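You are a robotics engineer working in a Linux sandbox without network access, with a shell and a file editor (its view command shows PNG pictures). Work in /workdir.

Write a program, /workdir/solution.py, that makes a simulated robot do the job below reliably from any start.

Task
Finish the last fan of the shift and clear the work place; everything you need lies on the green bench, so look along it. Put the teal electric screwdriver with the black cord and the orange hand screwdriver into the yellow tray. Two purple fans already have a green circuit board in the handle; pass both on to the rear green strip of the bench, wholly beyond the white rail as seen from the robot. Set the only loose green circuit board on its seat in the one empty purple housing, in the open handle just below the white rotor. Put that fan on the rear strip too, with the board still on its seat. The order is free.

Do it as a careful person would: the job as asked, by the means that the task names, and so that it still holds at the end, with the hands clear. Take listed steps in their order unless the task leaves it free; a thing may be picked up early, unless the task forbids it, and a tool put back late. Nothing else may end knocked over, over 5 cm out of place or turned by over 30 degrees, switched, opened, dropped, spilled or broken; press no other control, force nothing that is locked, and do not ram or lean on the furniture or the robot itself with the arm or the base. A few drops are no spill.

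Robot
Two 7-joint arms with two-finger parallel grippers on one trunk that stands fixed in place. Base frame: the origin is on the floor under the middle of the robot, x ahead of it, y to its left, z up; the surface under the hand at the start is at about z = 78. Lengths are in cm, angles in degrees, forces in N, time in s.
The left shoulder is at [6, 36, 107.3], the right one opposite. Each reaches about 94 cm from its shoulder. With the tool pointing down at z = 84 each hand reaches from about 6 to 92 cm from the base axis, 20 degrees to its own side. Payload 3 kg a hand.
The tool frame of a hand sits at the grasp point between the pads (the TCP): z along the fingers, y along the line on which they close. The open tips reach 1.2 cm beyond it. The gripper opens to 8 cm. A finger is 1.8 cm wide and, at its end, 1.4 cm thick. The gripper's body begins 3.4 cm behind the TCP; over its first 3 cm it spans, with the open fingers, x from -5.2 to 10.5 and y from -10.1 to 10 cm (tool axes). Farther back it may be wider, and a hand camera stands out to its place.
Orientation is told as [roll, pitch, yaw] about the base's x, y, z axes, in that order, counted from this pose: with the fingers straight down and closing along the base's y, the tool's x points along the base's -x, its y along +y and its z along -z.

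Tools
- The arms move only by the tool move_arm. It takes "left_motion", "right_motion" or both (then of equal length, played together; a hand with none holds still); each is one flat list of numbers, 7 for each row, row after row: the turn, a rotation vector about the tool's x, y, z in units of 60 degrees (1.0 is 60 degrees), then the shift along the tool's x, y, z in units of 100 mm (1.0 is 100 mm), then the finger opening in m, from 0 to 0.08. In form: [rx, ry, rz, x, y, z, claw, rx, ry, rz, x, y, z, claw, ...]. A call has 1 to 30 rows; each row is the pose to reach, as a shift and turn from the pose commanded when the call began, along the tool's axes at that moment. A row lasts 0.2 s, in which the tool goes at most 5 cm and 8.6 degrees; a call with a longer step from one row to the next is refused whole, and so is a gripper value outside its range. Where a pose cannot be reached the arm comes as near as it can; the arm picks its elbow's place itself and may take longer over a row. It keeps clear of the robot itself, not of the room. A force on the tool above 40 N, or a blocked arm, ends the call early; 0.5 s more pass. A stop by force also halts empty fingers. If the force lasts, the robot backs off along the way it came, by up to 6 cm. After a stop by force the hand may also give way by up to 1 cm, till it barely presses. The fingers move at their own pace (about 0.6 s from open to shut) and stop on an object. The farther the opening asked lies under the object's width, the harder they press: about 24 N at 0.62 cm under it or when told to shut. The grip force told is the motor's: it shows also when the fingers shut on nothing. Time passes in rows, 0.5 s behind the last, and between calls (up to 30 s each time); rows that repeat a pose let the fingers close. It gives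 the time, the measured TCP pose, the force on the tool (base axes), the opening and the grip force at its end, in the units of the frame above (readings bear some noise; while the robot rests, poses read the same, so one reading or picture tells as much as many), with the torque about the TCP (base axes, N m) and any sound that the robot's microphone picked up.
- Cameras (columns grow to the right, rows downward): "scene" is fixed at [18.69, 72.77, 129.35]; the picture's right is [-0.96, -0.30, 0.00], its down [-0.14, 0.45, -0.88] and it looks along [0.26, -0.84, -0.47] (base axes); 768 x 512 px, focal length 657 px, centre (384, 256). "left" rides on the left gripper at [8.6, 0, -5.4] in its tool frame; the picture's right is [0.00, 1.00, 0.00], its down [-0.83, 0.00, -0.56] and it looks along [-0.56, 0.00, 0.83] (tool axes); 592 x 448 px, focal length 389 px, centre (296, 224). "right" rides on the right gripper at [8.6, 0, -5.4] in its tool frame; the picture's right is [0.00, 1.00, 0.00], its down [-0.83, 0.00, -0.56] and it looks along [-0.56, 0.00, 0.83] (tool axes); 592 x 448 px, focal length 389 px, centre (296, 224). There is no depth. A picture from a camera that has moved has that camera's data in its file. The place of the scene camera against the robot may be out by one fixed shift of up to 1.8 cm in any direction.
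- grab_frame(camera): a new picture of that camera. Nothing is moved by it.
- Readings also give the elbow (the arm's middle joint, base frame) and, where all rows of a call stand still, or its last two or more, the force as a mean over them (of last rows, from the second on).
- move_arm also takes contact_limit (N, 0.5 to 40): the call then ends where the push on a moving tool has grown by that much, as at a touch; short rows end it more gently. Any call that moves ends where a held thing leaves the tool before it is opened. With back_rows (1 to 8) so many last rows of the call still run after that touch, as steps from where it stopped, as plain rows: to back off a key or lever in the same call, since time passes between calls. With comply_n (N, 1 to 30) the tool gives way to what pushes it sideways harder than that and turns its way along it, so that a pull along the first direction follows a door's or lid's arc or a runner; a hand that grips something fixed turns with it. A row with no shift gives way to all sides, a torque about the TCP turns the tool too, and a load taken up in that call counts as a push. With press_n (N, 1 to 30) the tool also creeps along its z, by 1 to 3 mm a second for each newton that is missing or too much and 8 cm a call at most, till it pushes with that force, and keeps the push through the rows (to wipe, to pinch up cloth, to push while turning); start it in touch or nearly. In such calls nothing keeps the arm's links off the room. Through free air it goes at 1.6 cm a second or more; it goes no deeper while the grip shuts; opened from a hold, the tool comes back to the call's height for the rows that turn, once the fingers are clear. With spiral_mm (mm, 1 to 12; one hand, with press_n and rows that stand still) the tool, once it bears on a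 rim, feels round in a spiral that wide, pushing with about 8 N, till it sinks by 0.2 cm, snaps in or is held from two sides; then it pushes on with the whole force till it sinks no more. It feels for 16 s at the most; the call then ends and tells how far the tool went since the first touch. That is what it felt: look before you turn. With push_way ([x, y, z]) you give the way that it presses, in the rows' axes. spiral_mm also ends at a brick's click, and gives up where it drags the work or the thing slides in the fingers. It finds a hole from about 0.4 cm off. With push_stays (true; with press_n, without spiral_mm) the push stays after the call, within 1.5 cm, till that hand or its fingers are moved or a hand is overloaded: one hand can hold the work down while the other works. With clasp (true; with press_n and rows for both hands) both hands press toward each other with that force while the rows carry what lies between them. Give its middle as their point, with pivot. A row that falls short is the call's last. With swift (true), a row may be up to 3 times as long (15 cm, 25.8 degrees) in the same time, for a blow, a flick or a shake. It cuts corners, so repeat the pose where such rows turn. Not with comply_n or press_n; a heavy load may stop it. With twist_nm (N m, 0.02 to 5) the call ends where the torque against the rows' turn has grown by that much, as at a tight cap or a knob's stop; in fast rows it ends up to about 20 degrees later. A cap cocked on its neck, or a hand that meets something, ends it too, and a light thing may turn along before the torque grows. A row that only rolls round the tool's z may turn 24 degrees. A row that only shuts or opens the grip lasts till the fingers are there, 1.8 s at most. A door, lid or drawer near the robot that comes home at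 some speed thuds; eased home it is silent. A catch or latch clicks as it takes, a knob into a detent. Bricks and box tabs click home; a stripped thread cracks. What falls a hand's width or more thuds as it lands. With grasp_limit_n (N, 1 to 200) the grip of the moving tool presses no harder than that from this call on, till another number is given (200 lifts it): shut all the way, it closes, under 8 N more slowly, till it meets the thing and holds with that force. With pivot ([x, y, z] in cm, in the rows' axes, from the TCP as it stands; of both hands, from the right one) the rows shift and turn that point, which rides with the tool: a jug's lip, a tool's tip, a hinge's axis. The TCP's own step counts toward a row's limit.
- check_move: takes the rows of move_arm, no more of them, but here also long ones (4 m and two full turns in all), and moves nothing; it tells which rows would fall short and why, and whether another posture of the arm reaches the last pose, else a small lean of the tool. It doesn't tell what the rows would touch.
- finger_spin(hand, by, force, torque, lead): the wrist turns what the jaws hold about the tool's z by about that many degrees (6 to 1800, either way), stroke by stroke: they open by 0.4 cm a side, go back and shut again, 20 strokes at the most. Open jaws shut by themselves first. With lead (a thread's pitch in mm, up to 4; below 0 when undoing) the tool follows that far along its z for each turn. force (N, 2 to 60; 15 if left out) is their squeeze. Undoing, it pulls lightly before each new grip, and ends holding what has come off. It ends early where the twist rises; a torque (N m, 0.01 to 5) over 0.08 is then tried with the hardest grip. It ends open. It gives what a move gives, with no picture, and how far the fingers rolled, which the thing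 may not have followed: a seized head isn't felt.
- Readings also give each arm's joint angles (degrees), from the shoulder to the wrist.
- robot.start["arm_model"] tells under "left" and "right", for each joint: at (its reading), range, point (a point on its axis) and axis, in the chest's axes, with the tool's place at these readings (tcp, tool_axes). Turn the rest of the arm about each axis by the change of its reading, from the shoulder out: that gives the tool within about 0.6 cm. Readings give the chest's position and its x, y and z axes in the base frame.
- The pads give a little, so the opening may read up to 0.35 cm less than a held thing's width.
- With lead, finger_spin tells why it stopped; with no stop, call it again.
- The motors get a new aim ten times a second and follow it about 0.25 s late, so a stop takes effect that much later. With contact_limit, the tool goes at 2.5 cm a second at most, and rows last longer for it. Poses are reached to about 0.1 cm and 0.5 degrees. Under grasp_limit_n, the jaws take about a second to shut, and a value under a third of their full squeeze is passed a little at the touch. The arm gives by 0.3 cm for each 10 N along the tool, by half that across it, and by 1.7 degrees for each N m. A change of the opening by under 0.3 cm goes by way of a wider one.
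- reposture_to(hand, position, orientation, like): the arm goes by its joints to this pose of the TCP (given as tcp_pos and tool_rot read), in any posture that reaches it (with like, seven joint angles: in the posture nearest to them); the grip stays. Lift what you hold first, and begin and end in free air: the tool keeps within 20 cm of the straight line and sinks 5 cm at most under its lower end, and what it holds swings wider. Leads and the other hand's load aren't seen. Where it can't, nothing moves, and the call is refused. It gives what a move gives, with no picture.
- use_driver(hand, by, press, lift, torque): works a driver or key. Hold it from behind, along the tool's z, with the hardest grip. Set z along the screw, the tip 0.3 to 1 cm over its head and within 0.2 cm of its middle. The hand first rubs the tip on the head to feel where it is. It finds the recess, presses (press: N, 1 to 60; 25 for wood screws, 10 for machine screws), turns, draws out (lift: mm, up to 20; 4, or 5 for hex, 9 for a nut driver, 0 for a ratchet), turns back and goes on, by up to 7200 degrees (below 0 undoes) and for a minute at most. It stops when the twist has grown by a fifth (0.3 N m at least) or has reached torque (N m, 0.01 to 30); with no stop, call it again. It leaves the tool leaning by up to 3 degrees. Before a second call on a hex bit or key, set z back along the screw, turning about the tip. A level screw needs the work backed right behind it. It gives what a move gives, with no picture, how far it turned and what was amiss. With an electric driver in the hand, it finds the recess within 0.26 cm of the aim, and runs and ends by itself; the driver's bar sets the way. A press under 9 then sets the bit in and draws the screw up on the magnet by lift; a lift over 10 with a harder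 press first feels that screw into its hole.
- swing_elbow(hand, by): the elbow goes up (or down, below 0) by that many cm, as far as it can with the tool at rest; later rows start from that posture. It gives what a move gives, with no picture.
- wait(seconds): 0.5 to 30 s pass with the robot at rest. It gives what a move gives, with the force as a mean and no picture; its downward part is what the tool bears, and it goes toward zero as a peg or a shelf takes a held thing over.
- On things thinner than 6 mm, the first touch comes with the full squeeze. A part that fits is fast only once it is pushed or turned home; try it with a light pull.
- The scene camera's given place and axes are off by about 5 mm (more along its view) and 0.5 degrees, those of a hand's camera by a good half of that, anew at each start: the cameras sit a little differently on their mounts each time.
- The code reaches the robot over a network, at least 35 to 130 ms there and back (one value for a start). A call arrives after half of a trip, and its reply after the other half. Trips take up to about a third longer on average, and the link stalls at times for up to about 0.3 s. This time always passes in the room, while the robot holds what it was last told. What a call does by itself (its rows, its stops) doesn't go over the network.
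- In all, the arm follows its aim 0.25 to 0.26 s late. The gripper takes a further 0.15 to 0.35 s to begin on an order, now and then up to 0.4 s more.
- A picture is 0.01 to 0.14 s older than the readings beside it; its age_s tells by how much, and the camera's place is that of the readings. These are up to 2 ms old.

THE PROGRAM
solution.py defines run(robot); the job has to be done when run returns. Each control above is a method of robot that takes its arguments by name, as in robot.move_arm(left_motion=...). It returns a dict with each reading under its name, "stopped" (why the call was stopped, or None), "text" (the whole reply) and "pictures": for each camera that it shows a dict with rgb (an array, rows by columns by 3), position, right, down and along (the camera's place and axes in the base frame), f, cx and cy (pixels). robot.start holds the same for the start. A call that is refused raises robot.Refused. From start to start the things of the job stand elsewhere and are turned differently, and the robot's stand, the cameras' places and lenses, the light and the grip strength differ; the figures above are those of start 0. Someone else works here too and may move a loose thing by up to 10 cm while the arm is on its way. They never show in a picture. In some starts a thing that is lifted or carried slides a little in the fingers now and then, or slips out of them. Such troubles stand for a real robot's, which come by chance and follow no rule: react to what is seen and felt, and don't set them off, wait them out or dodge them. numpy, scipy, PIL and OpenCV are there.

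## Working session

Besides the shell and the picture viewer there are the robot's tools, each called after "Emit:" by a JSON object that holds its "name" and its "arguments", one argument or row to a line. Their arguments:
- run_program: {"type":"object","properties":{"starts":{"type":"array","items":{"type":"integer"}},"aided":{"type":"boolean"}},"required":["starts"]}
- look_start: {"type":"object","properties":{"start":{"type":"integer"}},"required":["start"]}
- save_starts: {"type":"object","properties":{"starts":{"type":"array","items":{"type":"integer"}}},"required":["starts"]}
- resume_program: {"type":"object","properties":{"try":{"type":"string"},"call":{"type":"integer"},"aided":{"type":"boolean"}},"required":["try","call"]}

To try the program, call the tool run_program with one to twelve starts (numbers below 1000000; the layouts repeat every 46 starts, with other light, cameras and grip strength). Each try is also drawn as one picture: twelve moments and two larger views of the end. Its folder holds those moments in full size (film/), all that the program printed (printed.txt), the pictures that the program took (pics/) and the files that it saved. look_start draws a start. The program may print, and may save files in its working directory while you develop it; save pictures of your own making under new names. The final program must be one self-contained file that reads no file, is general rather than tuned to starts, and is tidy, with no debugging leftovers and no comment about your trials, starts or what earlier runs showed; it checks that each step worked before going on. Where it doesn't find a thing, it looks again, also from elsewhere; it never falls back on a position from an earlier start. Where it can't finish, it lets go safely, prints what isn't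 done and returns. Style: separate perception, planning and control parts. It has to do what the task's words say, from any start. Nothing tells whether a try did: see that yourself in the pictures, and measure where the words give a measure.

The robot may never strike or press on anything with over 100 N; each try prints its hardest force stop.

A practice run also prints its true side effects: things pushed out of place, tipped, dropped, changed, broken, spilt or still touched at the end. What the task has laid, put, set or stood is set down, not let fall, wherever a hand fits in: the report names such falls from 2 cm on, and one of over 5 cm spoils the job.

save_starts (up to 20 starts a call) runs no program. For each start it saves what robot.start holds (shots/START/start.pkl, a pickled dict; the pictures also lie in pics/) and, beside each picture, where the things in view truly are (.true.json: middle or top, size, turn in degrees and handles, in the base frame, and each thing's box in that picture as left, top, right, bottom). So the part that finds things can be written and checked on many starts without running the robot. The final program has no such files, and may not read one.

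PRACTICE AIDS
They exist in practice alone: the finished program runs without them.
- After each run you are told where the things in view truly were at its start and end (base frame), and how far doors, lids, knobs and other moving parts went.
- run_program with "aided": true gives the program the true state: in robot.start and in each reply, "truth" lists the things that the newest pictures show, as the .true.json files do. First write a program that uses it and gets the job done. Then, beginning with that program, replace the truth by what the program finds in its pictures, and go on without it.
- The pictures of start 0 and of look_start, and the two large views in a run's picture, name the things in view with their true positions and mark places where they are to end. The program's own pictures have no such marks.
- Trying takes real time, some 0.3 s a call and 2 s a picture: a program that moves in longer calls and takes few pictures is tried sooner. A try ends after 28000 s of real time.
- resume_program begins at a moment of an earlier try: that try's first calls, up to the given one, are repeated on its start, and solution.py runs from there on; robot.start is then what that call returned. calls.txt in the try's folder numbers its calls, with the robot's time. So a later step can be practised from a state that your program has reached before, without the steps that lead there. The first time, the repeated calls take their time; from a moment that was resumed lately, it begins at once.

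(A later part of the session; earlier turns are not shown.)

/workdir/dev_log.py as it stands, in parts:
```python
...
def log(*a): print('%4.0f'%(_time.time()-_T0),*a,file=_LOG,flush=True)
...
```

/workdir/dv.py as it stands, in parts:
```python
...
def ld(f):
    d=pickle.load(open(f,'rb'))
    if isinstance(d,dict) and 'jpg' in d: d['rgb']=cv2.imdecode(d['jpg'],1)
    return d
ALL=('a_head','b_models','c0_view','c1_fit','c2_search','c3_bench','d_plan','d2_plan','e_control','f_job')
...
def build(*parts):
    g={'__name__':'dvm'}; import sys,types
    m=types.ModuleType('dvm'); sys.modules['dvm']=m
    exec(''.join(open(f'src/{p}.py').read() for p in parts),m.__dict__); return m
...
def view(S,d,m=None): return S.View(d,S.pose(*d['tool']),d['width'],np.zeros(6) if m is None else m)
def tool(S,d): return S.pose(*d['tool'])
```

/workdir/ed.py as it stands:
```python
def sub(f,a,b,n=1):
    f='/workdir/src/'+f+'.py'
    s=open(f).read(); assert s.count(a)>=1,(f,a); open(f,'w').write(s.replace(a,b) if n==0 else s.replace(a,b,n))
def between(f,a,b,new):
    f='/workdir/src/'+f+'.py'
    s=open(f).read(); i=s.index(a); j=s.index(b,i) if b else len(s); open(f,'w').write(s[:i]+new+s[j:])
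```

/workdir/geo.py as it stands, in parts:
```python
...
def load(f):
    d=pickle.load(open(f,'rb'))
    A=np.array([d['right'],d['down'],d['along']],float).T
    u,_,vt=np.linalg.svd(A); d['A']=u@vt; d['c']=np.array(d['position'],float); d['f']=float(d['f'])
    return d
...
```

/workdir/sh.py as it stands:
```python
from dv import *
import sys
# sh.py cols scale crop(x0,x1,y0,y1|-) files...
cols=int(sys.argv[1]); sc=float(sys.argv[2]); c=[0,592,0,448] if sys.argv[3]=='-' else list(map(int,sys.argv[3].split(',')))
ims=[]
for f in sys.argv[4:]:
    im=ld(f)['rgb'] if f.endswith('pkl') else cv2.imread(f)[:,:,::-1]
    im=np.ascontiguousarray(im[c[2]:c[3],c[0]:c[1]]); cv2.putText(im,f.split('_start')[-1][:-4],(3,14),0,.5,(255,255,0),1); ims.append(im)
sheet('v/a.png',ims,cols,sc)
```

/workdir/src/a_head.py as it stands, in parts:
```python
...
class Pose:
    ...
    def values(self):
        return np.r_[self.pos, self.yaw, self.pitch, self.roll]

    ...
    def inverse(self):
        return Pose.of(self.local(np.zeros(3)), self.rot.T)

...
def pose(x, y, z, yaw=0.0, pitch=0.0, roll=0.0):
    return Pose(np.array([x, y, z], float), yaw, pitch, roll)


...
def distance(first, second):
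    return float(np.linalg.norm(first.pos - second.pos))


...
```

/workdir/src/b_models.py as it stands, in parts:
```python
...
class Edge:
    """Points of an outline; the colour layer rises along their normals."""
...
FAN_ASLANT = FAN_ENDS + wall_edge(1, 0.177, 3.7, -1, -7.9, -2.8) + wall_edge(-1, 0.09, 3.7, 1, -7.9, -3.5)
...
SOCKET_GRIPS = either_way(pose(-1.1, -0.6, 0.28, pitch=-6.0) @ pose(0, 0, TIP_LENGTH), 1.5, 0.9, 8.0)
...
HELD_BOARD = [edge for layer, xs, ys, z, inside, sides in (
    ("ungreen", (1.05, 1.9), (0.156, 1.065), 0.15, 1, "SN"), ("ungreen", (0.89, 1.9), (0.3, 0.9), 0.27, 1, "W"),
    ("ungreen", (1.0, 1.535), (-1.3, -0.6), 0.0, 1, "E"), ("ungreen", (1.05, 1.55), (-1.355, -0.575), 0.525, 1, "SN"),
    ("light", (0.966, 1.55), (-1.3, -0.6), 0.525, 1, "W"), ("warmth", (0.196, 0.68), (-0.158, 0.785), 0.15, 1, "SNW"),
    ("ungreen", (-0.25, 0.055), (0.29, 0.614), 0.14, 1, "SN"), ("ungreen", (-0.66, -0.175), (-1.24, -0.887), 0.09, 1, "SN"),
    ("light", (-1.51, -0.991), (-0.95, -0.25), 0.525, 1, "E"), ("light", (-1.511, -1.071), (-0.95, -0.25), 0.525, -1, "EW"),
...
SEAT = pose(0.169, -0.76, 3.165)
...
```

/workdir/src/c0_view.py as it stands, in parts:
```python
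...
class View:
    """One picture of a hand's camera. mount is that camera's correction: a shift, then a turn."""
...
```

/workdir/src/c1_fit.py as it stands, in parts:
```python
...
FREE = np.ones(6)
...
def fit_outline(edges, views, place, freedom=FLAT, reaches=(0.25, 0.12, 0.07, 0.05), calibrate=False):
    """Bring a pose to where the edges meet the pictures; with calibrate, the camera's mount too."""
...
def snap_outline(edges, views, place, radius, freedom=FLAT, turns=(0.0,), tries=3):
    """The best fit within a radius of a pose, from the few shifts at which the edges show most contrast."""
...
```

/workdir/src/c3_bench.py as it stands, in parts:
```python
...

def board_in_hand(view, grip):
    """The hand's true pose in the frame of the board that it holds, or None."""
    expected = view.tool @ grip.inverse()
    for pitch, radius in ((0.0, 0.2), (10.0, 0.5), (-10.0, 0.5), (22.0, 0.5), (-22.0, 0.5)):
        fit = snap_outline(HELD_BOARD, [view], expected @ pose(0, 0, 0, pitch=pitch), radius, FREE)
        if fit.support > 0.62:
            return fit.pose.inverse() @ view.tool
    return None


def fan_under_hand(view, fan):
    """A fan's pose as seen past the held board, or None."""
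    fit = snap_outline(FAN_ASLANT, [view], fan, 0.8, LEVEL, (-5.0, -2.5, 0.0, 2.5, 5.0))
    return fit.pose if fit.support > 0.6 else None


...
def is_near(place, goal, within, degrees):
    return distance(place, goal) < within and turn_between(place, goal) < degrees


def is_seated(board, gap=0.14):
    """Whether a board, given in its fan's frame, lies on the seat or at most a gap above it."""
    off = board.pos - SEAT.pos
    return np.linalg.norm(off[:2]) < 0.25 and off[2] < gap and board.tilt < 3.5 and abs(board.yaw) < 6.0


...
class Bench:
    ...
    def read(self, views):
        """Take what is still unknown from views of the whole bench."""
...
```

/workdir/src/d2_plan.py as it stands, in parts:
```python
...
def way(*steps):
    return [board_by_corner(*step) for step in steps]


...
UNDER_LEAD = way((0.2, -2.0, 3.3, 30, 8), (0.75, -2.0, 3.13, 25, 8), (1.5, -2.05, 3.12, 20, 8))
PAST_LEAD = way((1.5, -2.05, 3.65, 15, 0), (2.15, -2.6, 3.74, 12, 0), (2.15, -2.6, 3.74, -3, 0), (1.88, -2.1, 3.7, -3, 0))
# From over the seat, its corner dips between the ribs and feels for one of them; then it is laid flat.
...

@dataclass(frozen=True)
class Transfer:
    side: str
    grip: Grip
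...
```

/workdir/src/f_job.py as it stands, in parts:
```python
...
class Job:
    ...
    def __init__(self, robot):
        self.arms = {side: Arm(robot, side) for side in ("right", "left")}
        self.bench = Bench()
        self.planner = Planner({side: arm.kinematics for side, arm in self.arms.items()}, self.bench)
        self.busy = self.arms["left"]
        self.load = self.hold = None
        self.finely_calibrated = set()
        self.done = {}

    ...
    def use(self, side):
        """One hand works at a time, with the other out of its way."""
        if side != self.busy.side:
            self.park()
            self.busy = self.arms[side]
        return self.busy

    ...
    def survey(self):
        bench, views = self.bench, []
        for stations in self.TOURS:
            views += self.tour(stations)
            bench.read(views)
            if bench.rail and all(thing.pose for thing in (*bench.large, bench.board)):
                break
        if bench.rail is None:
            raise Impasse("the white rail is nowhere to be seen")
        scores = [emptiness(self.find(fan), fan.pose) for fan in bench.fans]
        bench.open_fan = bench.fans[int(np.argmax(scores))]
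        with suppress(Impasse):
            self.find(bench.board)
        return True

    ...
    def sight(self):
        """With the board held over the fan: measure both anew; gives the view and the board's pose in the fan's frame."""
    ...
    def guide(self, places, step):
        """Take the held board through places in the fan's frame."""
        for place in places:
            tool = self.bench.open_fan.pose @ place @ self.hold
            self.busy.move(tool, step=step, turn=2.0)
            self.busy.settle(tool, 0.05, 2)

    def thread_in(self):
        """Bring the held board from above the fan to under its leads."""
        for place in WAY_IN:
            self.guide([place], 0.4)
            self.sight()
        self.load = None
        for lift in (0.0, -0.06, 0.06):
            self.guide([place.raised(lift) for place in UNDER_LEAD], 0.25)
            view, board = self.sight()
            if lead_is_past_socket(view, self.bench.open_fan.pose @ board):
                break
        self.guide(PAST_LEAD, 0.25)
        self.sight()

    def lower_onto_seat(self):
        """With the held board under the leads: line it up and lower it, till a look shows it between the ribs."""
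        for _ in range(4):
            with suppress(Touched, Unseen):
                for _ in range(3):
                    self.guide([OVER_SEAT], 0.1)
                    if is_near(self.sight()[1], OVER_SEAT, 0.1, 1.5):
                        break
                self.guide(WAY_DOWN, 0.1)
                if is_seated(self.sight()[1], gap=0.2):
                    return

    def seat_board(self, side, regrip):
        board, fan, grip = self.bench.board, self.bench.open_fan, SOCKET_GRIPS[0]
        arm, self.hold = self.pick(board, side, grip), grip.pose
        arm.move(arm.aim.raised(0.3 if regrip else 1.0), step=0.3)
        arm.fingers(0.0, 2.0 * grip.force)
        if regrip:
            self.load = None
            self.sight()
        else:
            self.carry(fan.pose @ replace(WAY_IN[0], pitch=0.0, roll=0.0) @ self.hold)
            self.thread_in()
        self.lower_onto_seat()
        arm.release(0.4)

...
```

View /workdir/v/a.png

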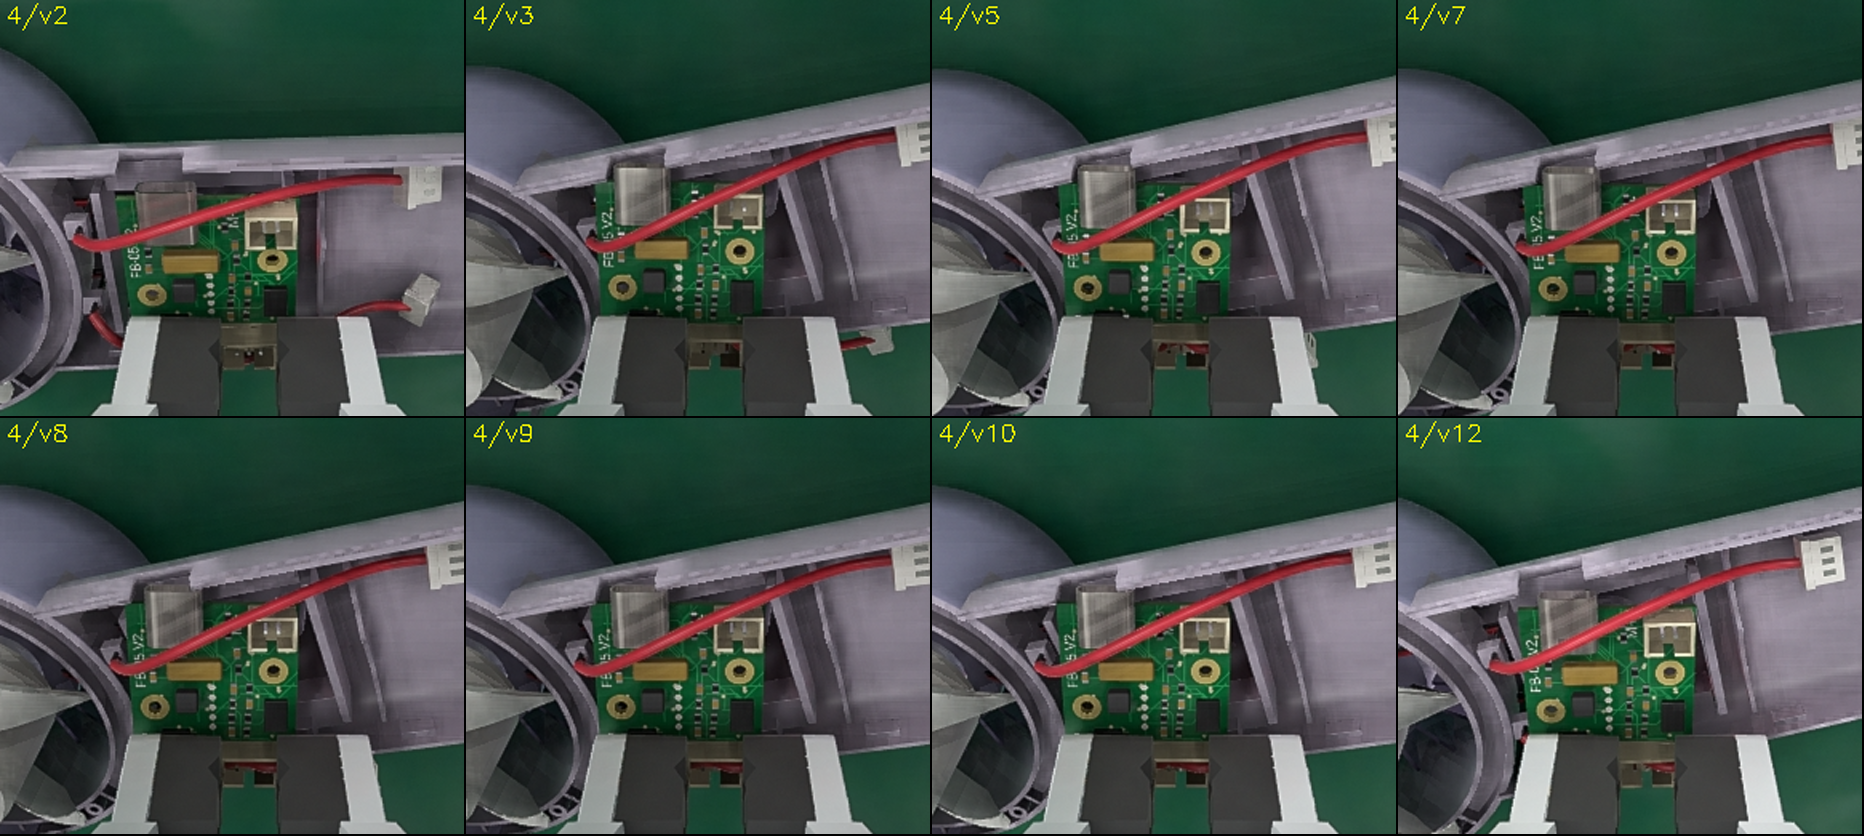

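```bash
cd /workdir && python sh.py 4 1.6 140,430,130,390 runs/031_start4/v{28,29,32,35}.pkl runs/031_start12/v{26,27,33,35}.pkl
```

```text
(no output)
```

View /workdir/v/a.png

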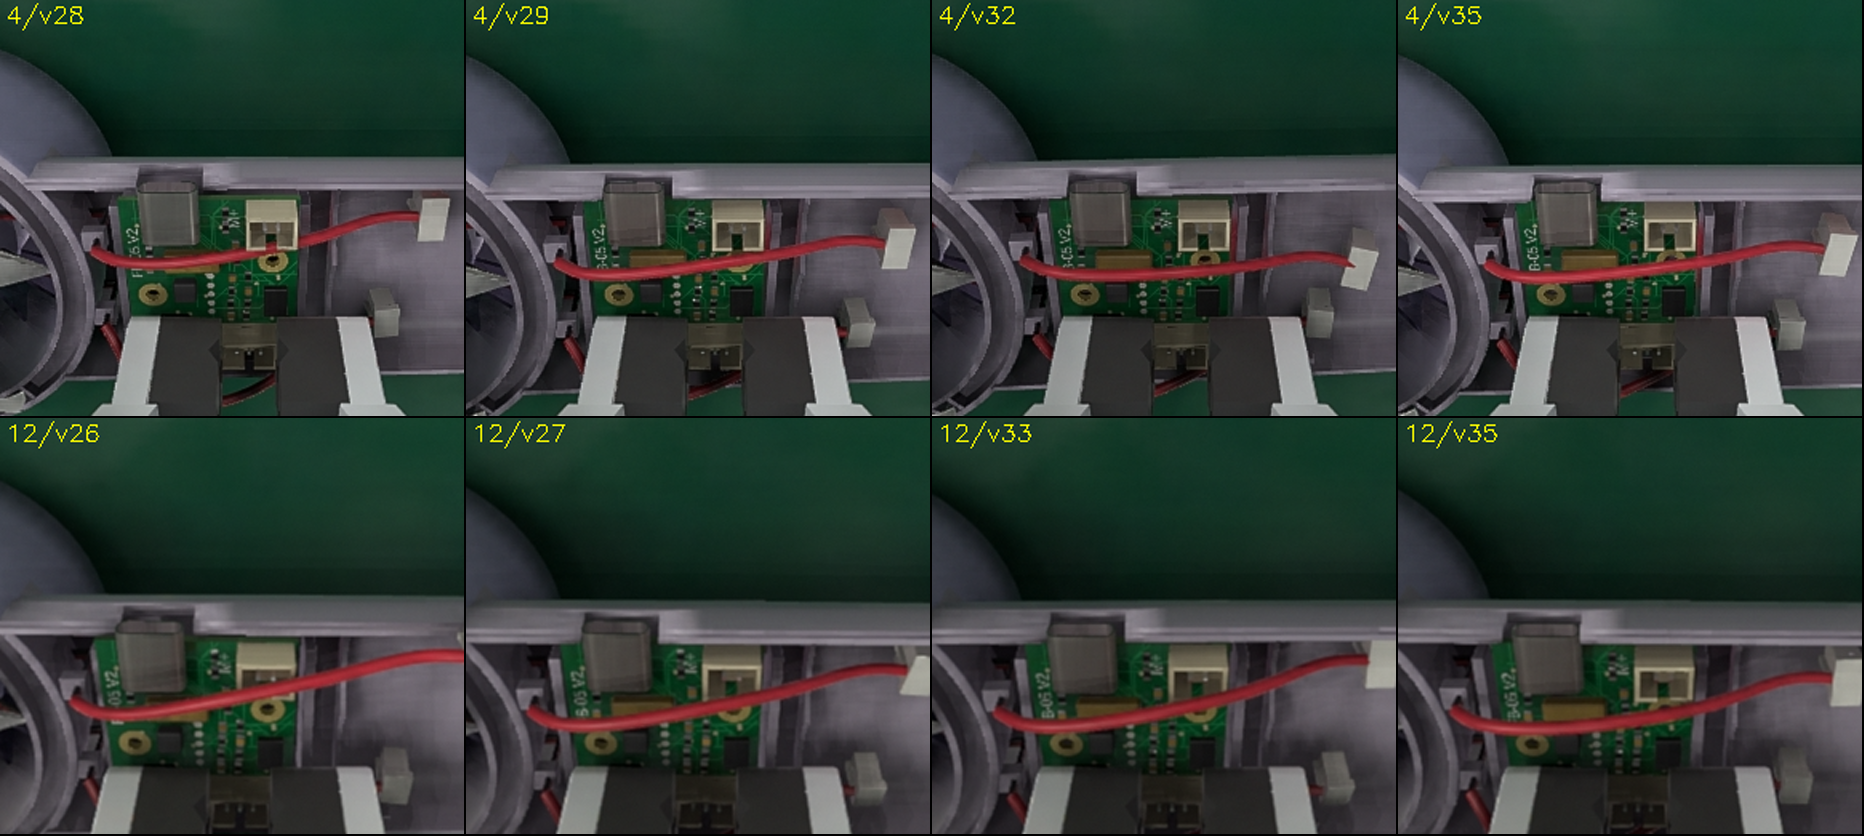

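```bash
cd /workdir && cat dv.py; cat > t44.py <<'E'
from dv import *
import sys,re
r,s=sys.argv[1:3]
for n in sys.argv[3:]:
    v=view(f'runs/{r}_start{s}/v{n}.pkl')
    h=board_in_hand(v,pose(-1.21,-0.6,1.52,180,6,0.5))
    if h is None: print(n,'no board'); continue
    b=v.tool@h.inverse(); f=b@SEAT.inverse(); f=pose(*f.pos[:2],78,f.yaw)
    best=None
    for roll in (0,2,4,-2):
        ff=snap_outline(FAN_ASLANT,[v],f@pose(0,3,0,0,0,roll)@pose(0,-3,0),0.3,FREE)
        if best is None or ff.support>best.support: best=ff
    rel=SEAT.inverse()@best.pose.inverse()@b
    print(n,'sup %.2f'%best.support,'fan z %.2f pitch %.1f roll %.1f'%(best.pose.pos[2],best.pose.pitch,best.pose.roll),'rel',np.round(rel.values,2))
E
python t44.py 031 4 28 29 31 32 34 35; python t44.py 031 12 26 27 29 30 32 33 34 35;  python t44.py 031 5 39 40 42 47 48
```

```text
import pickle, glob, numpy as np, cv2, re
def runs(lo=11,hi=21): return [d for d in sorted(glob.glob('runs/*')) if lo<=int(d[5:8])<=hi]
def ld(f):
    d=pickle.load(open(f,'rb'))
    if isinstance(d,dict) and 'jpg' in d: d['rgb']=cv2.imdecode(d['jpg'],1)
    return d
ALL=('a_head','b_models','c0_view','c1_fit','c2_search','c3_bench','d_plan','d2_plan','e_control','f_job')
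def sheet(out,ims,cols,sc=1):
    ims=[i if i.ndim==3 else np.dstack([i]*3) for i in ims]
    ims=[cv2.resize(np.ascontiguousarray(i[:,:,::-1]).astype(np.uint8),None,fx=sc,fy=sc,interpolation=cv2.INTER_AREA if sc<1 else cv2.INTER_CUBIC) for i in ims]
    h=max(i.shape[0] for i in ims); w=max(i.shape[1] for i in ims)
    ims=[cv2.copyMakeBorder(i,0,h-i.shape[0]+2,0,w-i.shape[1]+2,cv2.BORDER_CONSTANT) for i in ims]
    while len(ims)%cols: ims.append(ims[0]*0)
    cv2.imwrite(out,np.vstack([np.hstack(ims[k:k+cols]) for k in range(0,len(ims),cols)]))
import os
def build(*parts):
    g={'__name__':'dvm'}; import sys,types
    m=types.ModuleType('dvm'); sys.modules['dvm']=m
    exec(''.join(open(f'src/{p}.py').read() for p in parts),m.__dict__); return m
def T(d,name):
    for o in d['truth'] or []:
        if o['name']==name: return o
def rectify(v,F,z,x0,x1,y0,y1,res):
    X,Y=np.meshgrid(np.arange(x0,x1,res)+res/2,np.arange(y1,y0,-res)-res/2)
    uv=v.project(F.world(np.dstack([X,Y,X*0+z]))).astype(np.float32)
    return cv2.remap(v.rgb,uv[...,0],uv[...,1],cv2.INTER_CUBIC)
def grid(im,x0,x1,y0,y1,res,g=0.5,a=.25):
    im=np.ascontiguousarray(im.astype(np.uint8)); ov=im.copy()
    for t in np.arange(np.ceil(x0/g)*g,x1,g):
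        u=int(round((t-x0)/res-.5)); cv2.line(ov,(u,0),(u,im.shape[0]),(255,255,0),1); cv2.putText(im,'%g'%t,(u+2,12),0,.4,(255,255,0),1)
    for t in np.arange(np.ceil(y0/g)*g,y1,g):
        v=int(round((y1-t)/res-.5)); cv2.line(ov,(0,v),(im.shape[1],v),(255,255,0),1); cv2.putText(im,'%g'%t,(2,v-2),0,.4,(255,255,0),1)
    return cv2.addWeighted(im,1-a,ov,a,0)
def overlay(S,v,edges,P,box,sc,col=(255,0,255)):
    x0,x1,y0,y1=box
    im=cv2.resize(v.rgb[y0:y1,x0:x1],None,fx=sc,fy=sc,interpolation=cv2.INTER_CUBIC)
    for e in edges:
        for u in v.project(P.world(e.points)): cv2.circle(im,(int((u[0]+.5-x0)*sc),int((u[1]+.5-y0)*sc)),1,col,-1)
    return im
def view(S,d,m=None): return S.View(d,S.pose(*d['tool']),d['width'],np.zeros(6) if m is None else m)
def tool(S,d): return S.pose(*d['tool'])Traceback (most recent call last):
  File "/workdir/t44.py", line 5, in <module>
    v=view(f'runs/{r}_start{s}/v{n}.pkl')
TypeError: view() missing 1 required positional argument: 'd'
Traceback (most recent call last):
  File "/workdir/t44.py", line 5, in <module>
    v=view(f'runs/{r}_start{s}/v{n}.pkl')
TypeError: view() missing 1 required positional argument: 'd'
Traceback (most recent call last):
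  File "/workdir/t44.py", line 5, in <module>
    v=view(f'runs/{r}_start{s}/v{n}.pkl')
TypeError: view() missing 1 required positional argument: 'd'
```

```bash
cd /workdir && cat > dw.py <<'E'
from dv import *
S=build(*ALL)
globals().update({k:v for k,v in S.__dict__.items() if not k.startswith('__')})
def lv(f):
    d=ld(f); return S.View(d,S.pose(*d['tool']),d['width'],d['mount'].copy())
E
sed -i 's/from dv import/from dw import/; s/v=view(/v=lv(/' t44.py
python t44.py 031 4 28 29 31 32 34 35; python t44.py 031 12 26 27 29 30 32 33 34 35;  python t44.py 031 5 39 40 42 47 48
```

```text
28 sup 0.88 fan z 78.08 pitch 0.3 roll 0.3 rel [ 0.05 -0.01  0.46  0.41 -0.74 -0.39]
29 sup 0.90 fan z 78.05 pitch -0.1 roll 2.5 rel [-0.05  0.02  0.07  1.65 -0.41 -2.9 ]
31 sup 0.90 fan z 78.10 pitch 0.4 roll 0.3 rel [ 0.09  0.1   0.39  0.27 -0.37 -0.3 ]
32 sup 0.92 fan z 78.07 pitch -0.9 roll 2.7 rel [-0.09  0.05  0.12  0.39  0.62 -3.23]
34 sup 0.91 fan z 78.06 pitch 0.2 roll 0.0 rel [ 0.05  0.08  0.52  0.05 -0.26  0.41]
35 sup 0.91 fan z 78.08 pitch 0.3 roll 0.3 rel [-0.04  0.03  0.01  0.08 -0.58 -0.88]
26 sup 0.89 fan z 78.00 pitch 0.1 roll -0.1 rel [ 0.12  0.05  0.46 -0.68 -0.55  0.1 ]
27 sup 0.93 fan z 77.96 pitch -0.1 roll 1.9 rel [ 0.04  0.02  0.15  0.6  -0.28 -3.05]
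29 sup 0.88 fan z 77.85 pitch -0.4 roll -1.6 rel [ 0.17 -0.03  0.62 -1.04  0.51  1.58]
30 sup 0.91 fan z 77.96 pitch 0.2 roll 1.4 rel [ 0.07  0.03  0.21  0.24 -1.25 -2.5 ]
32 sup 0.86 fan z 77.97 pitch 0.1 roll -0.4 rel [ 0.07  0.02  0.58 -0.36  0.    0.73]
33 no board
34 sup 0.87 fan z 78.06 pitch 0.6 roll 0.8 rel [ 0.08  0.14  0.41  1.54 -1.03 -0.25]
35 sup 0.92 fan z 78.00 pitch 0.1 roll -0.1 rel [-0.05 -0.07  0.09  0.09 -0.46  0.25]
39 sup 0.93 fan z 78.03 pitch 0.4 roll 0.0 rel [ 0.25  0.09  0.52  1.04 -0.79 -0.4 ]
40 sup 0.96 fan z 78.00 pitch -0.4 roll 1.0 rel [-0.02  0.05  0.18  0.04 -1.45 -1.41]
42 sup 0.96 fan z 78.01 pitch 0.2 roll -0.3 rel [ 0.08  0.06  0.49 -0.24 -0.16  0.23]
47 sup 0.93 fan z 78.04 pitch 0.2 roll -0.4 rel [ 0.05  0.08  0.55 -0.62 -0.    0.47]
48 sup 0.95 fan z 77.94 pitch 0.4 roll 2.3 rel [ 0.04 -0.04  0.2   1.03 -1.84 -2.44]
```

```bash
cd /workdir && python sh.py 4 1.6 140,430,130,410 runs/031_start13/v{25,26,27,28,29,32,35,38}.pkl
```

```text
(no output)
```

View /workdir/v/a.png

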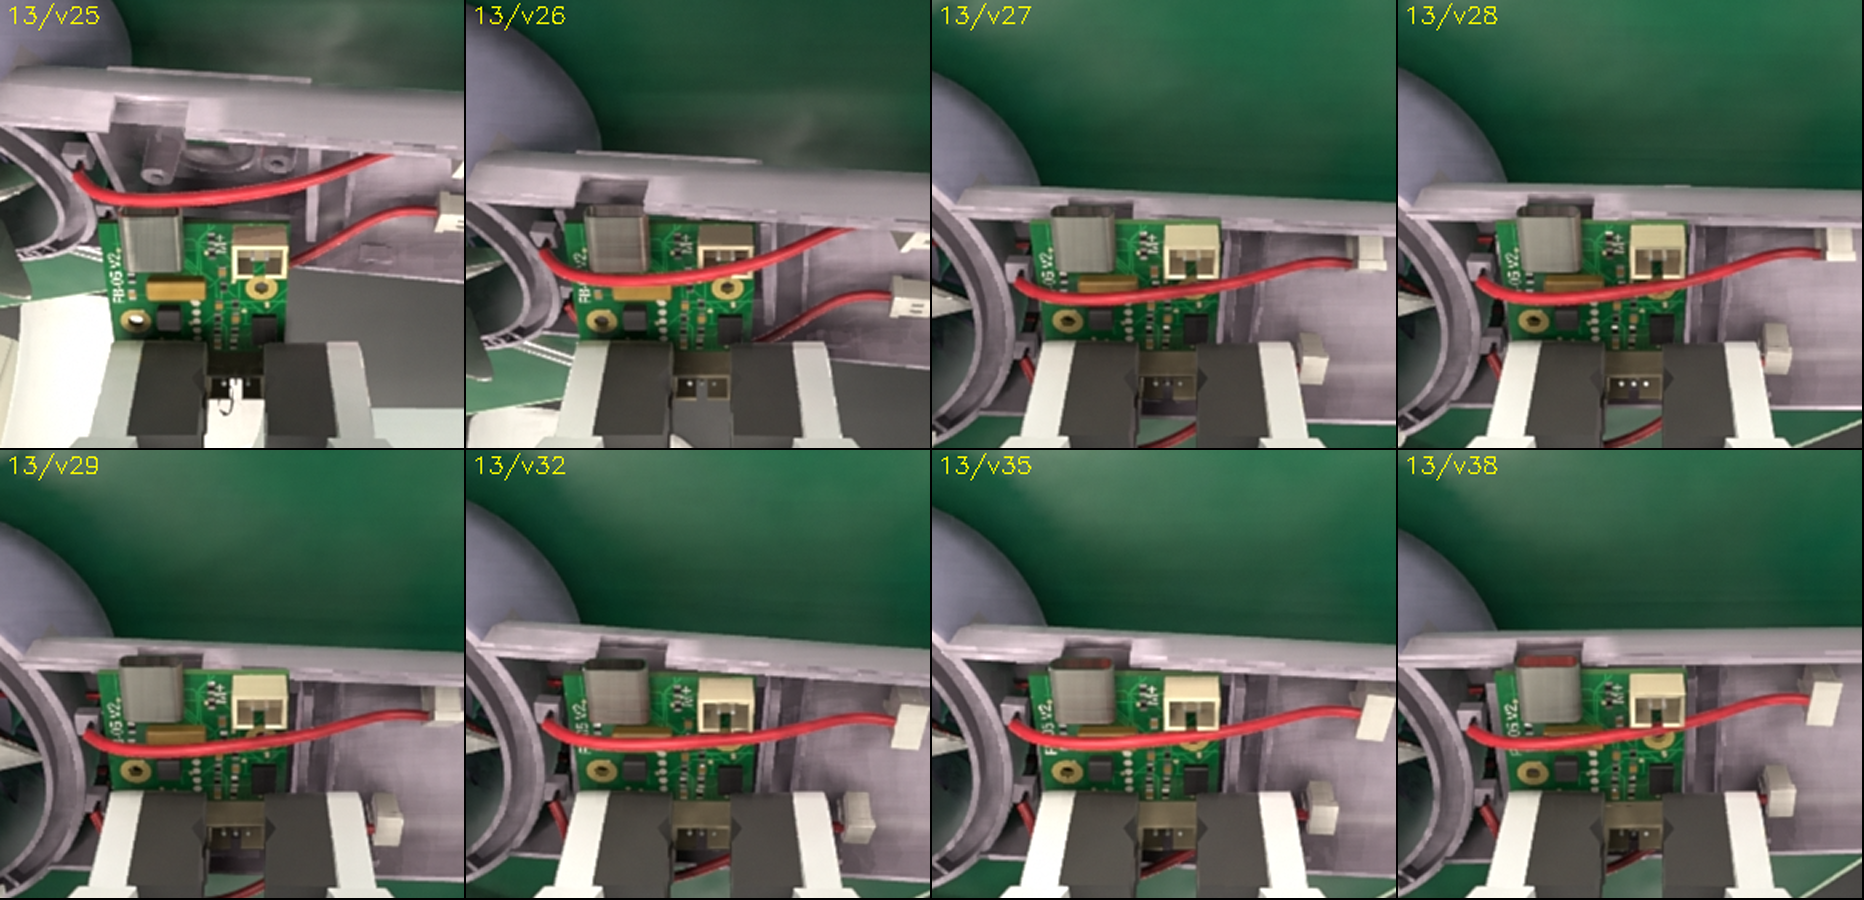

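```bash
cd /workdir && cat > t45.py <<'E'
from dw import *
import sys,re
PIV=pose(-1.1,-0.6,0.4)
E2=[Edge(e.layer,e.points-PIV.pos,e.normals) for e in HELD_BOARD]
for a in sys.argv[1:]:
    r,s=a.split(':'); print('==',a)
    ns=re.findall(r'sight v(\d+) ',open(f'runs/{r}_start{s}/log.txt').read())
    h=SOCKET_GRIPS[0].pose
    for n in ns[:9]:
        v=lv(f'runs/{r}_start{s}/v{n}.pkl')
        e=v.tool@h.inverse()
        f1=snap_outline(HELD_BOARD,[v],e,0.2,FREE); f2=snap_outline(E2,[v],e@PIV,0.2,np.array([1,1,0,1,1,1.]))
        f0=fit_outline(HELD_BOARD,[v],e,np.zeros(6),(0.05,))
        h1=f1.pose.inverse()@v.tool; h=(f2.pose@PIV.inverse()).inverse()@v.tool
        print(n,'keep %.2f free %.2f'%(f0.support,f1.support),np.round(h1.values[[0,2,4,5]],2),'piv %.2f'%f2.support,np.round(h.values[[0,2,4,5]],2))
E
python t45.py 031:13 031:10 031:4 031:5
```

```text
== 031:13Traceback (most recent call last):
  File "/workdir/t45.py", line 13, in <module>
    f0=fit_outline(HELD_BOARD,[v],e,np.zeros(6),(0.05,))
  File "<string>", line 588, in fit_outline
  File "<string>", line 558, in gauss_newton_step
ValueError: operands could not be broadcast together with shapes (0,) (151,) 
```

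```bash
cd /workdir && sed -i 's/e,np.zeros(6),(0.05,)/e,np.array([0,0,0,1,0,0.]),(0.05,)/' t45.py && python t45.py 031:13 031:10 031:4 031:5
```

```text
== 031:13
24 keep 0.46 free 0.91 [-1.24  1.39  6.62  0.06] piv 0.79 [-1.17  1.5   5.44  1.05]
25 keep 0.77 free 0.83 [-1.21  1.41  6.85 -0.19] piv 0.77 [-1.13  1.53  6.15  0.4 ]
26 keep 0.79 free 0.82 [-1.21  1.43  5.98  0.6 ] piv 0.78 [-1.11  1.55  7.15  0.65]
27 keep 0.68 free 0.74 [-1.18  1.49  5.55  0.51] piv 0.74 [-1.12  1.55  6.16  1.42]
28 keep 0.73 free 0.76 [-1.29  1.27  9.49 -0.68] piv 0.71 [-1.11  1.55  6.46  2.15]
29 keep 0.68 free 0.77 [-1.2   1.48  5.28 -0.07] piv 0.75 [-1.13  1.55  6.1   0.75]
30 keep 0.80 free 0.77 [-1.17  1.5   5.65  1.13] piv 0.79 [-1.12  1.55  5.75  1.23]
31 keep 0.58 free 0.78 [-1.18  1.44  4.53  0.05] piv 0.80 [-1.07  1.55  4.88  0.34]
32 keep 0.75 free 0.82 [-1.17  1.45  4.48 -0.09] piv 0.79 [-1.08  1.55  4.86  0.21]
== 031:10
21 keep 0.35 free 0.90 [-1.28  1.5   6.55  1.13] piv 0.83 [-1.32  1.43  6.94  0.59]
22 keep 0.73 free 0.88 [-1.28  1.5   6.14  1.26] piv 0.82 [-1.35  1.41  6.59  0.68]
23 keep 0.70 free 0.80 [-1.26  1.53  6.15  0.52] piv 0.79 [-1.37  1.4   5.4   0.67]
24 keep 0.80 free 0.89 [-1.26  1.53  6.47  1.18] piv 0.79 [-1.38  1.4   5.01  1.17]
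25 keep 0.73 free 0.86 [-1.26  1.54  6.69  1.13] piv 0.80 [-1.38  1.41  4.54  0.63]
26 keep 0.75 free 0.87 [-1.27  1.54  6.18  1.22] piv 0.77 [-1.4   1.41  4.5   1.03]
28 keep 0.51 free 0.68 [-1.31  1.33  5.75 -1.32] piv 0.68 [-1.25  1.4   5.62 -1.  ]
29 keep 0.73 free 0.74 [-1.31  1.33  5.78 -1.16] piv 0.73 [-1.25  1.39  6.46 -1.59]
30 keep 0.69 free 0.79 [-1.28  1.34  4.17 -0.47] piv 0.77 [-1.23  1.4   4.73 -0.73]
== 031:4
24 keep 0.88 free 0.95 [-1.21  1.53  6.64  0.68] piv 0.93 [-1.28  1.44  6.04  0.  ]
25 keep 0.87 free 0.91 [-1.21  1.55  6.82  0.23] piv 0.83 [-1.31  1.42  5.45  0.17]
26 keep 0.83 free 0.84 [-1.21  1.53  6.6   0.46] piv 0.81 [-1.29  1.43  5.39 -0.01]
27 keep 0.78 free 0.84 [-1.19  1.57  6.38  0.72] piv 0.78 [-1.3   1.43  5.08  0.26]
28 keep 0.87 free 0.89 [-1.21  1.54  6.06  0.7 ] piv 0.85 [-1.3   1.44  4.92  0.53]
29 keep 0.72 free 0.76 [-1.16  1.58  5.72  0.73] piv 0.74 [-1.29  1.43  5.2   0.41]
30 keep 0.83 free 0.84 [-1.2   1.53  5.72  0.69] piv 0.80 [-1.28  1.44  4.63  0.47]
31 keep 0.78 free 0.86 [-1.21  1.53  5.78  0.64] piv 0.84 [-1.28  1.44  4.74  0.43]
33 keep 0.86 free 0.87 [-1.2   1.52  5.79  0.58] piv 0.85 [-1.28  1.43  4.81  0.32]
== 031:5
33 keep 0.79 free 0.82 [-1.22  1.49  6.24  0.64] piv 0.83 [-1.23  1.47  6.08  0.45]
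34 keep 0.80 free 0.83 [-1.24  1.46  6.01  0.58] piv 0.83 [-1.25  1.46  5.98  0.61]
35 keep 0.71 free 0.77 [-1.22  1.47  6.55  0.85] piv 0.78 [-1.22  1.48  6.57  0.92]
36 keep 0.66 free 0.70 [-1.19  1.53  6.96  1.27] piv 0.70 [-1.23  1.48  6.77  0.76]
37 keep 0.63 free 0.71 [-1.19  1.53  6.37  2.21] piv 0.70 [-1.22  1.48  6.09  2.04]
38 keep 0.71 free 0.75 [-1.19  1.52  6.06  2.28] piv 0.72 [-1.22  1.48  6.15  1.88]
39 keep 0.77 free 0.77 [-1.17  1.52  5.8   2.02] piv 0.75 [-1.21  1.48  5.45  1.96]
40 keep 0.64 free 0.80 [-1.15  1.51  4.18  1.63] piv 0.79 [-1.18  1.48  3.96  1.68]
41 keep 0.80 free 0.85 [-1.17  1.52  4.05  1.96] piv 0.83 [-1.2   1.48  3.74  2.27]
```

```bash
cd /workdir && cat > t45.py <<'E'
from dw import *
import sys,re
for a in sys.argv[1:]:
    r,s=a.split(':'); print('==',a)
    ns=re.findall(r'sight v(\d+) ',open(f'runs/{r}_start{s}/log.txt').read())
    h=SOCKET_GRIPS[0].pose
    for n in ns:
        v=lv(f'runs/{r}_start{s}/v{n}.pkl')
        e=v.tool@h.inverse()
        f1=snap_outline(HELD_BOARD,[v],e,0.2,FREE); f0=fit_outline(HELD_BOARD,[v],e,FREE,(0.15,0.1,0.07,0.05))
        h1=f1.pose.inverse()@v.tool; h0=f0.pose.inverse()@v.tool
        if abs(h1.pitch-h0.pitch)>1 or distance(h1,h0)>0.08: print(n,'track %.2f'%f0.support,np.round(h0.values[[0,2,4,5]],2),'snap %.2f'%f1.support,np.round(h1.values[[0,2,4,5]],2))
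        h=h0 if f0.support>f1.support-0.1 else h1
E
python t45.py 031:13 031:10 031:4 031:5 031:12 029:1 029:4 029:5 029:6 029:7 029:8 027:9
```

```text
== 031:13
28 track 0.72 [-1.18  1.48  6.26  0.88] snap 0.75 [-1.29  1.27  9.48 -0.69]
== 031:10
28 track 0.84 [-1.18  1.53  2.32  1.5 ] snap 0.68 [-1.31  1.33  5.76 -1.32]
30 track 0.85 [-1.15  1.54  1.31  1.66] snap 0.79 [-1.28  1.34  4.17 -0.46]
== 031:4
== 031:5
== 031:12
== 029:1
== 029:4
== 029:5
38 track 0.69 [-1.23  1.54  5.89  0.32] snap 0.65 [-1.31  1.4   8.19 -1.56]
== 029:6
== 029:7
31 track 0.63 [-1.04  1.57  1.01 -0.8 ] snap 0.65 [-1.07  1.48  3.78 -0.51]
32 track 0.62 [-0.98  1.64  1.66  0.8 ] snap 0.60 [-1.03  1.57  2.66 -0.16]
33 track 0.65 [-1.02  1.58  1.24  1.12] snap 0.67 [-1.14  1.41  3.69 -1.69]
36 track 0.71 [-1.04  1.6   4.37  0.73] snap 0.71 [-1.15  1.43  6.34 -1.5 ]
37 track 0.74 [-1.06  1.56  3.88  0.71] snap 0.70 [-1.18  1.39  6.28 -1.8 ]
== 029:8
== 027:9
```

```bash
cd /workdir && python - <<'E'
from ed import *
between('c3_bench',"def board_in_hand","def fan_under_hand",'''def board_in_hand(view, hold):
    """The hand's true pose in the frame of the board that it holds, or None; hold is what that pose last was."""
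    def fits(expected):
        yield fit_outline(HELD_BOARD, [view], expected, FREE, (0.15, 0.1, 0.07, 0.05))
        for pitch, radius in ((0.0, 0.2), (10.0, 0.5), (-10.0, 0.5), (22.0, 0.5), (-22.0, 0.5)):
            yield snap_outline(HELD_BOARD, [view], expected @ pose(0, 0, 0, pitch=pitch), radius, FREE)

    return next((fit.pose.inverse() @ view.tool for fit in fits(view.tool @ hold.inverse()) if fit.support > 0.62), None)


''')
between('d2_plan',"PAST_LEAD =","\n\n@dataclass",'''PAST_LEAD = way((1.5, -2.05, 3.65, 15, 0), (2.15, -2.6, 3.8, 12, 0), (2.15, -2.6, 3.8, -4, 0))
OVER_WALL, OVER_SEAT = way((1.83, -2.12, 3.8, -5, 0), (1.83, -2.12, 3.55, 0, 0))
# From over the seat, its corner dips between the ribs and feels for one of them; then it is laid flat.
WAY_DOWN = way((1.83, -2.08, 3.5, 5, 8), (1.83, -2.08, 3.17, 5, 8), (1.86, -2.29, 3.16, 5, 8), (1.86, -2.28, 3.15, 0, 0),
               (1.83, -2.18, 3.14, 0, 0))
''')
sub('f_job',"        self.guide(PAST_LEAD, 0.25)\n        self.sight()\n","        self.guide([*PAST_LEAD, OVER_WALL], 0.25)\n")
between('f_job',"    def lower_onto_seat","    def seat_board",'''    def line_up(self):
        """Bring the held board to just over the seat; while it is off to one side, it stays above the wall."""
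        for _ in range(6):
            board = self.sight()[1]
            if is_near(board, OVER_SEAT, 0.1, 1.5):
                return
            self.guide([OVER_WALL if board.pos[0] - OVER_SEAT.pos[0] > 0.12 else OVER_SEAT], 0.1)

    def lower_onto_seat(self):
        """With the held board under the leads: line it up and lower it, till a look shows it between the ribs."""
        for attempt in range(4):
            with suppress(Touched, Unseen):
                if attempt:
                    self.guide([OVER_SEAT], 0.1)
                self.line_up()
                self.guide(WAY_DOWN, 0.1)
                if is_seated(self.sight()[1], gap=0.2):
                    return

''')
sub('f_job',"        if regrip:\n            self.load = None\n            self.sight()\n","        if regrip:\n            self.load = None\n")
sub('f_job',"        bench, views = self.bench, []\n","        bench, views = self.bench, []\n        self.use(\"left\")\n")
sub('f_job','self.busy = self.arms["left"]','self.busy = self.arms["right"]')
E
python - <<'E'
import pickle,glob
for s in range(20):
    d=pickle.load(open(f'/workdir/shots/{s}/start.pkl','rb')); print(s,d['left_tcp_pos'],d['right_tcp_pos'],d['left_tool_rot'],d['right_tool_rot'])
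E
```

```text
0 [54.92, 19.31, 106.72] [53.38, -19.47, 104.6] [0.0, 0.0, 0.0] [0.0, 0.0, 0.0]
1 [48.52, 18.09, 104.87] [49.79, -17.46, 104.6] [0.0, 0.0, 0.0] [0.0, 0.0, 0.0]
2 [49.74, 18.94, 104.97] [52.82, -25.73, 103.41] [0.0, 0.0, 0.0] [0.0, 0.0, 0.0]
3 [52.12, 24.55, 111.3] [55.17, -26.13, 113.2] [0.0, 0.0, 0.0] [0.0, 0.0, 0.0]
4 [45.49, 28.12, 109.91] [65.17, -13.0, 109.57] [0.0, 0.0, 0.0] [0.0, 0.0, 0.0]
5 [61.85, 26.77, 110.19] [64.35, -26.49, 109.35] [0.0, 0.0, 0.0] [0.0, 0.0, 0.0]
6 [64.3, 27.56, 111.72] [55.73, -12.72, 107.24] [0.0, 0.0, 0.0] [0.0, 0.0, 0.0]
7 [53.77, 24.86, 105.96] [63.27, -17.47, 107.01] [0.0, 0.0, 0.0] [0.0, 0.0, 0.0]
8 [44.6, 26.2, 106.41] [51.38, -10.48, 103.73] [0.0, 0.0, 0.0] [0.0, -0.1, 0.0]
9 [42.84, 32.71, 109.61] [62.52, -10.98, 112.61] [0.0, 0.0, 0.0] [0.0, 0.0, 0.0]
10 [59.52, 29.44, 104.93] [62.68, -16.88, 110.37] [0.0, 0.0, 0.0] [0.0, 0.0, 0.0]
11 [43.37, 46.94, 108.76] [48.5, 1.66, 108.35] [0.0, 0.0, 0.0] [0.0, 0.0, 0.0]
12 [59.83, 26.18, 107.65] [57.72, -19.85, 112.21] [0.0, 0.0, 0.0] [0.0, 0.0, 0.0]
13 [48.6, 22.1, 108.2] [48.54, -18.45, 109.31] [0.0, 0.0, 0.0] [0.0, 0.0, 0.0]
14 [63.3, 21.71, 105.67] [56.95, -22.06, 108.81] [0.0, 0.0, 0.0] [0.0, 0.0, 0.0]
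15 [60.88, 26.25, 103.22] [57.06, -26.0, 112.45] [0.0, 0.0, 0.0] [0.0, 0.0, 0.0]
16 [58.77, 30.65, 108.13] [63.9, -21.69, 104.58] [0.0, 0.0, 0.0] [0.0, 0.0, 0.0]
17 [55.37, 23.92, 103.85] [62.26, -23.32, 108.84] [0.0, 0.0, 0.0] [0.0, 0.0, 0.0]
18 [53.96, 26.61, 106.69] [53.75, -14.68, 106.36] [0.0, 0.0, 0.0] [0.0, 0.0, 0.0]
19 [63.03, 30.12, 106.55] [50.45, -12.59, 113.48] [0.0, 0.0, 0.0] [0.0, 0.0, 0.0]
```

```bash
cd /workdir && sed -n '/> seat_board/,+8p' runs/031_start5/log.txt | head -12 | cut -c1-200; for m in "fan" "hand screw" "electric" "yellow"; do echo $m; grep -h "confirm.*True $m" runs/0{25,29,31}_*/log.txt | awk '{print $NF}' | sort -n | tr '\n' ' ' | cut -c1-260; echo; done; grep -h -A3 "> bring" runs/025_*/log.txt | head -0; python - <<'E'
import json,glob
f=sorted(glob.glob('/workdir/shots/3/pics/*.true.json'))[0]; d=json.load(open(f)); print(str(d)[:900])
E
python sh.py 3 1 - runs/031_start5/v{23,24,25}.pkl
```

```text
 339 > seat_board  right None
 347    still v23 0.88 (-0.03 -0.02 -0.01|0.1 0.0 -0.0)
 384    carry n 13 z 84.1..85.9 w 0.89
 427  ! seat_board Unseen the held board or the fan under it is not where it should be
 427    TROUBLE Unseen the held board or the fan under it is not where it should be (46.64 9.19 86.34|44.3 -24.0 -7.6) [51, 24, -6, 127, -45, 8, 46]
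 427    carry n 13 z 84.3..86.9 w 0.88
 446    release at (60.90 -7.12 80.36|7.2 -6.4 -0.2) w 0.89
 452    release at (60.98 -7.08 83.28|6.7 -6.4 -0.1) w 1.86
 466    confirm v25 False fan(46.55 7.15 78.00|-135.0 0.0 0.0) moved 0.0 0.07
 512 > seat_board  right None
 520    still v32 0.90 (-0.00 -0.02 0.00|0.2 0.0 -0.0)
 551    carry n 17 z 81.5..85.7 w 0.93
fan
0.47 0.49 0.50 0.50 0.50 0.53 0.53 0.55 0.56 0.58 0.59 0.62 0.87 0.88 0.88 0.88 0.89 0.89 0.89 0.90 0.90 0.91 0.92 0.92 0.93 0.93 0.93 0.93 0.94 0.94 0.94 0.94 0.94 0.94 0.94 0.94 0.94 0.94 0.94 0.94 0.95 0.95 0.95 0.95 0.95 0.95 0.95 0.95 0.95 0.95 0.95 0.95 

hand screw
0.39 0.39 0.39 0.40 0.40 0.40 0.40 0.42 0.42 0.42 0.42 0.43 0.44 0.47 0.47 0.48 0.49 0.51 0.52 0.66 0.71 0.72 0.76 0.80 0.80 0.80 0.86 0.87 

electric
0.43 0.47 0.47 0.47 0.50 0.51 0.52 0.52 0.52 0.53 0.54 0.55 0.58 0.58 0.58 0.66 0.66 0.70 0.71 0.71 0.72 0.73 0.74 0.74 0.76 0.82 

yellow
0.41 0.41 0.42 0.42 0.42 0.42 0.42 0.43 0.43 0.43 0.43 0.43 0.43 0.44 0.44 0.44 0.45 0.45 0.45 0.45 0.48 0.48 0.48 0.48 0.49 0.49 0.49 0.49 0.50 0.50 0.50 0.50 0.50 0.50 0.50 0.50 0.50 0.51 0.51 0.51 0.51 0.51 0.52 0.53 0.53 0.53 0.54 0.55 0.55 0.56 0.57 0.57 

{'time_s': 0.0, 'things': [{'name': 'electric screwdriver', 'centre': [29.8, -25.9, 79.9], 'size': [5.2, 3.8, 22.6], 'yaw': 7.0, 'tilt': 90, 'foot_top_z': [78.0, 81.8]}, {'name': 'yellow tray', 'centre': [51.9, -39.9, 80.0], 'size': [22.0, 32.0, 4.0], 'yaw': 171.0, 'tilt': 0, 'foot_top_z': [78.0, 82.1]}, {'name': 'hand screwdriver', 'centre': [42.9, 17.9, 79.5], 'size': [20.4, 3.4, 3.1], 'yaw': -84.0, 'tilt': 0, 'foot_top_z': [78.0, 81.1], 'handles': [[42.3, 23.5, 79.5]]}, {'name': 'right finished fan housing', 'centre': [63.0, 18.7, 81.3], 'size': [7.8, 16.7, 5.0], 'yaw': -93.0, 'tilt': 0, 'foot_top_z':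 [78.8, 83.8], 'box': [202, 109, 276, 263]}, {'name': 'rear bench strip', 'top': [84.0, 1.0, 78.0], 'size': [170.0, 26.0], 'yaw': -90.0}, {'name': 'left finished fan housing', 'centre': [63.0, 28.0, 81.3], 'size': [7.8, 16.7, 5.0], 'yaw': -96.0, 'tilt': 0, 'foot_top_z': [78.8, 83.8], 'box
```

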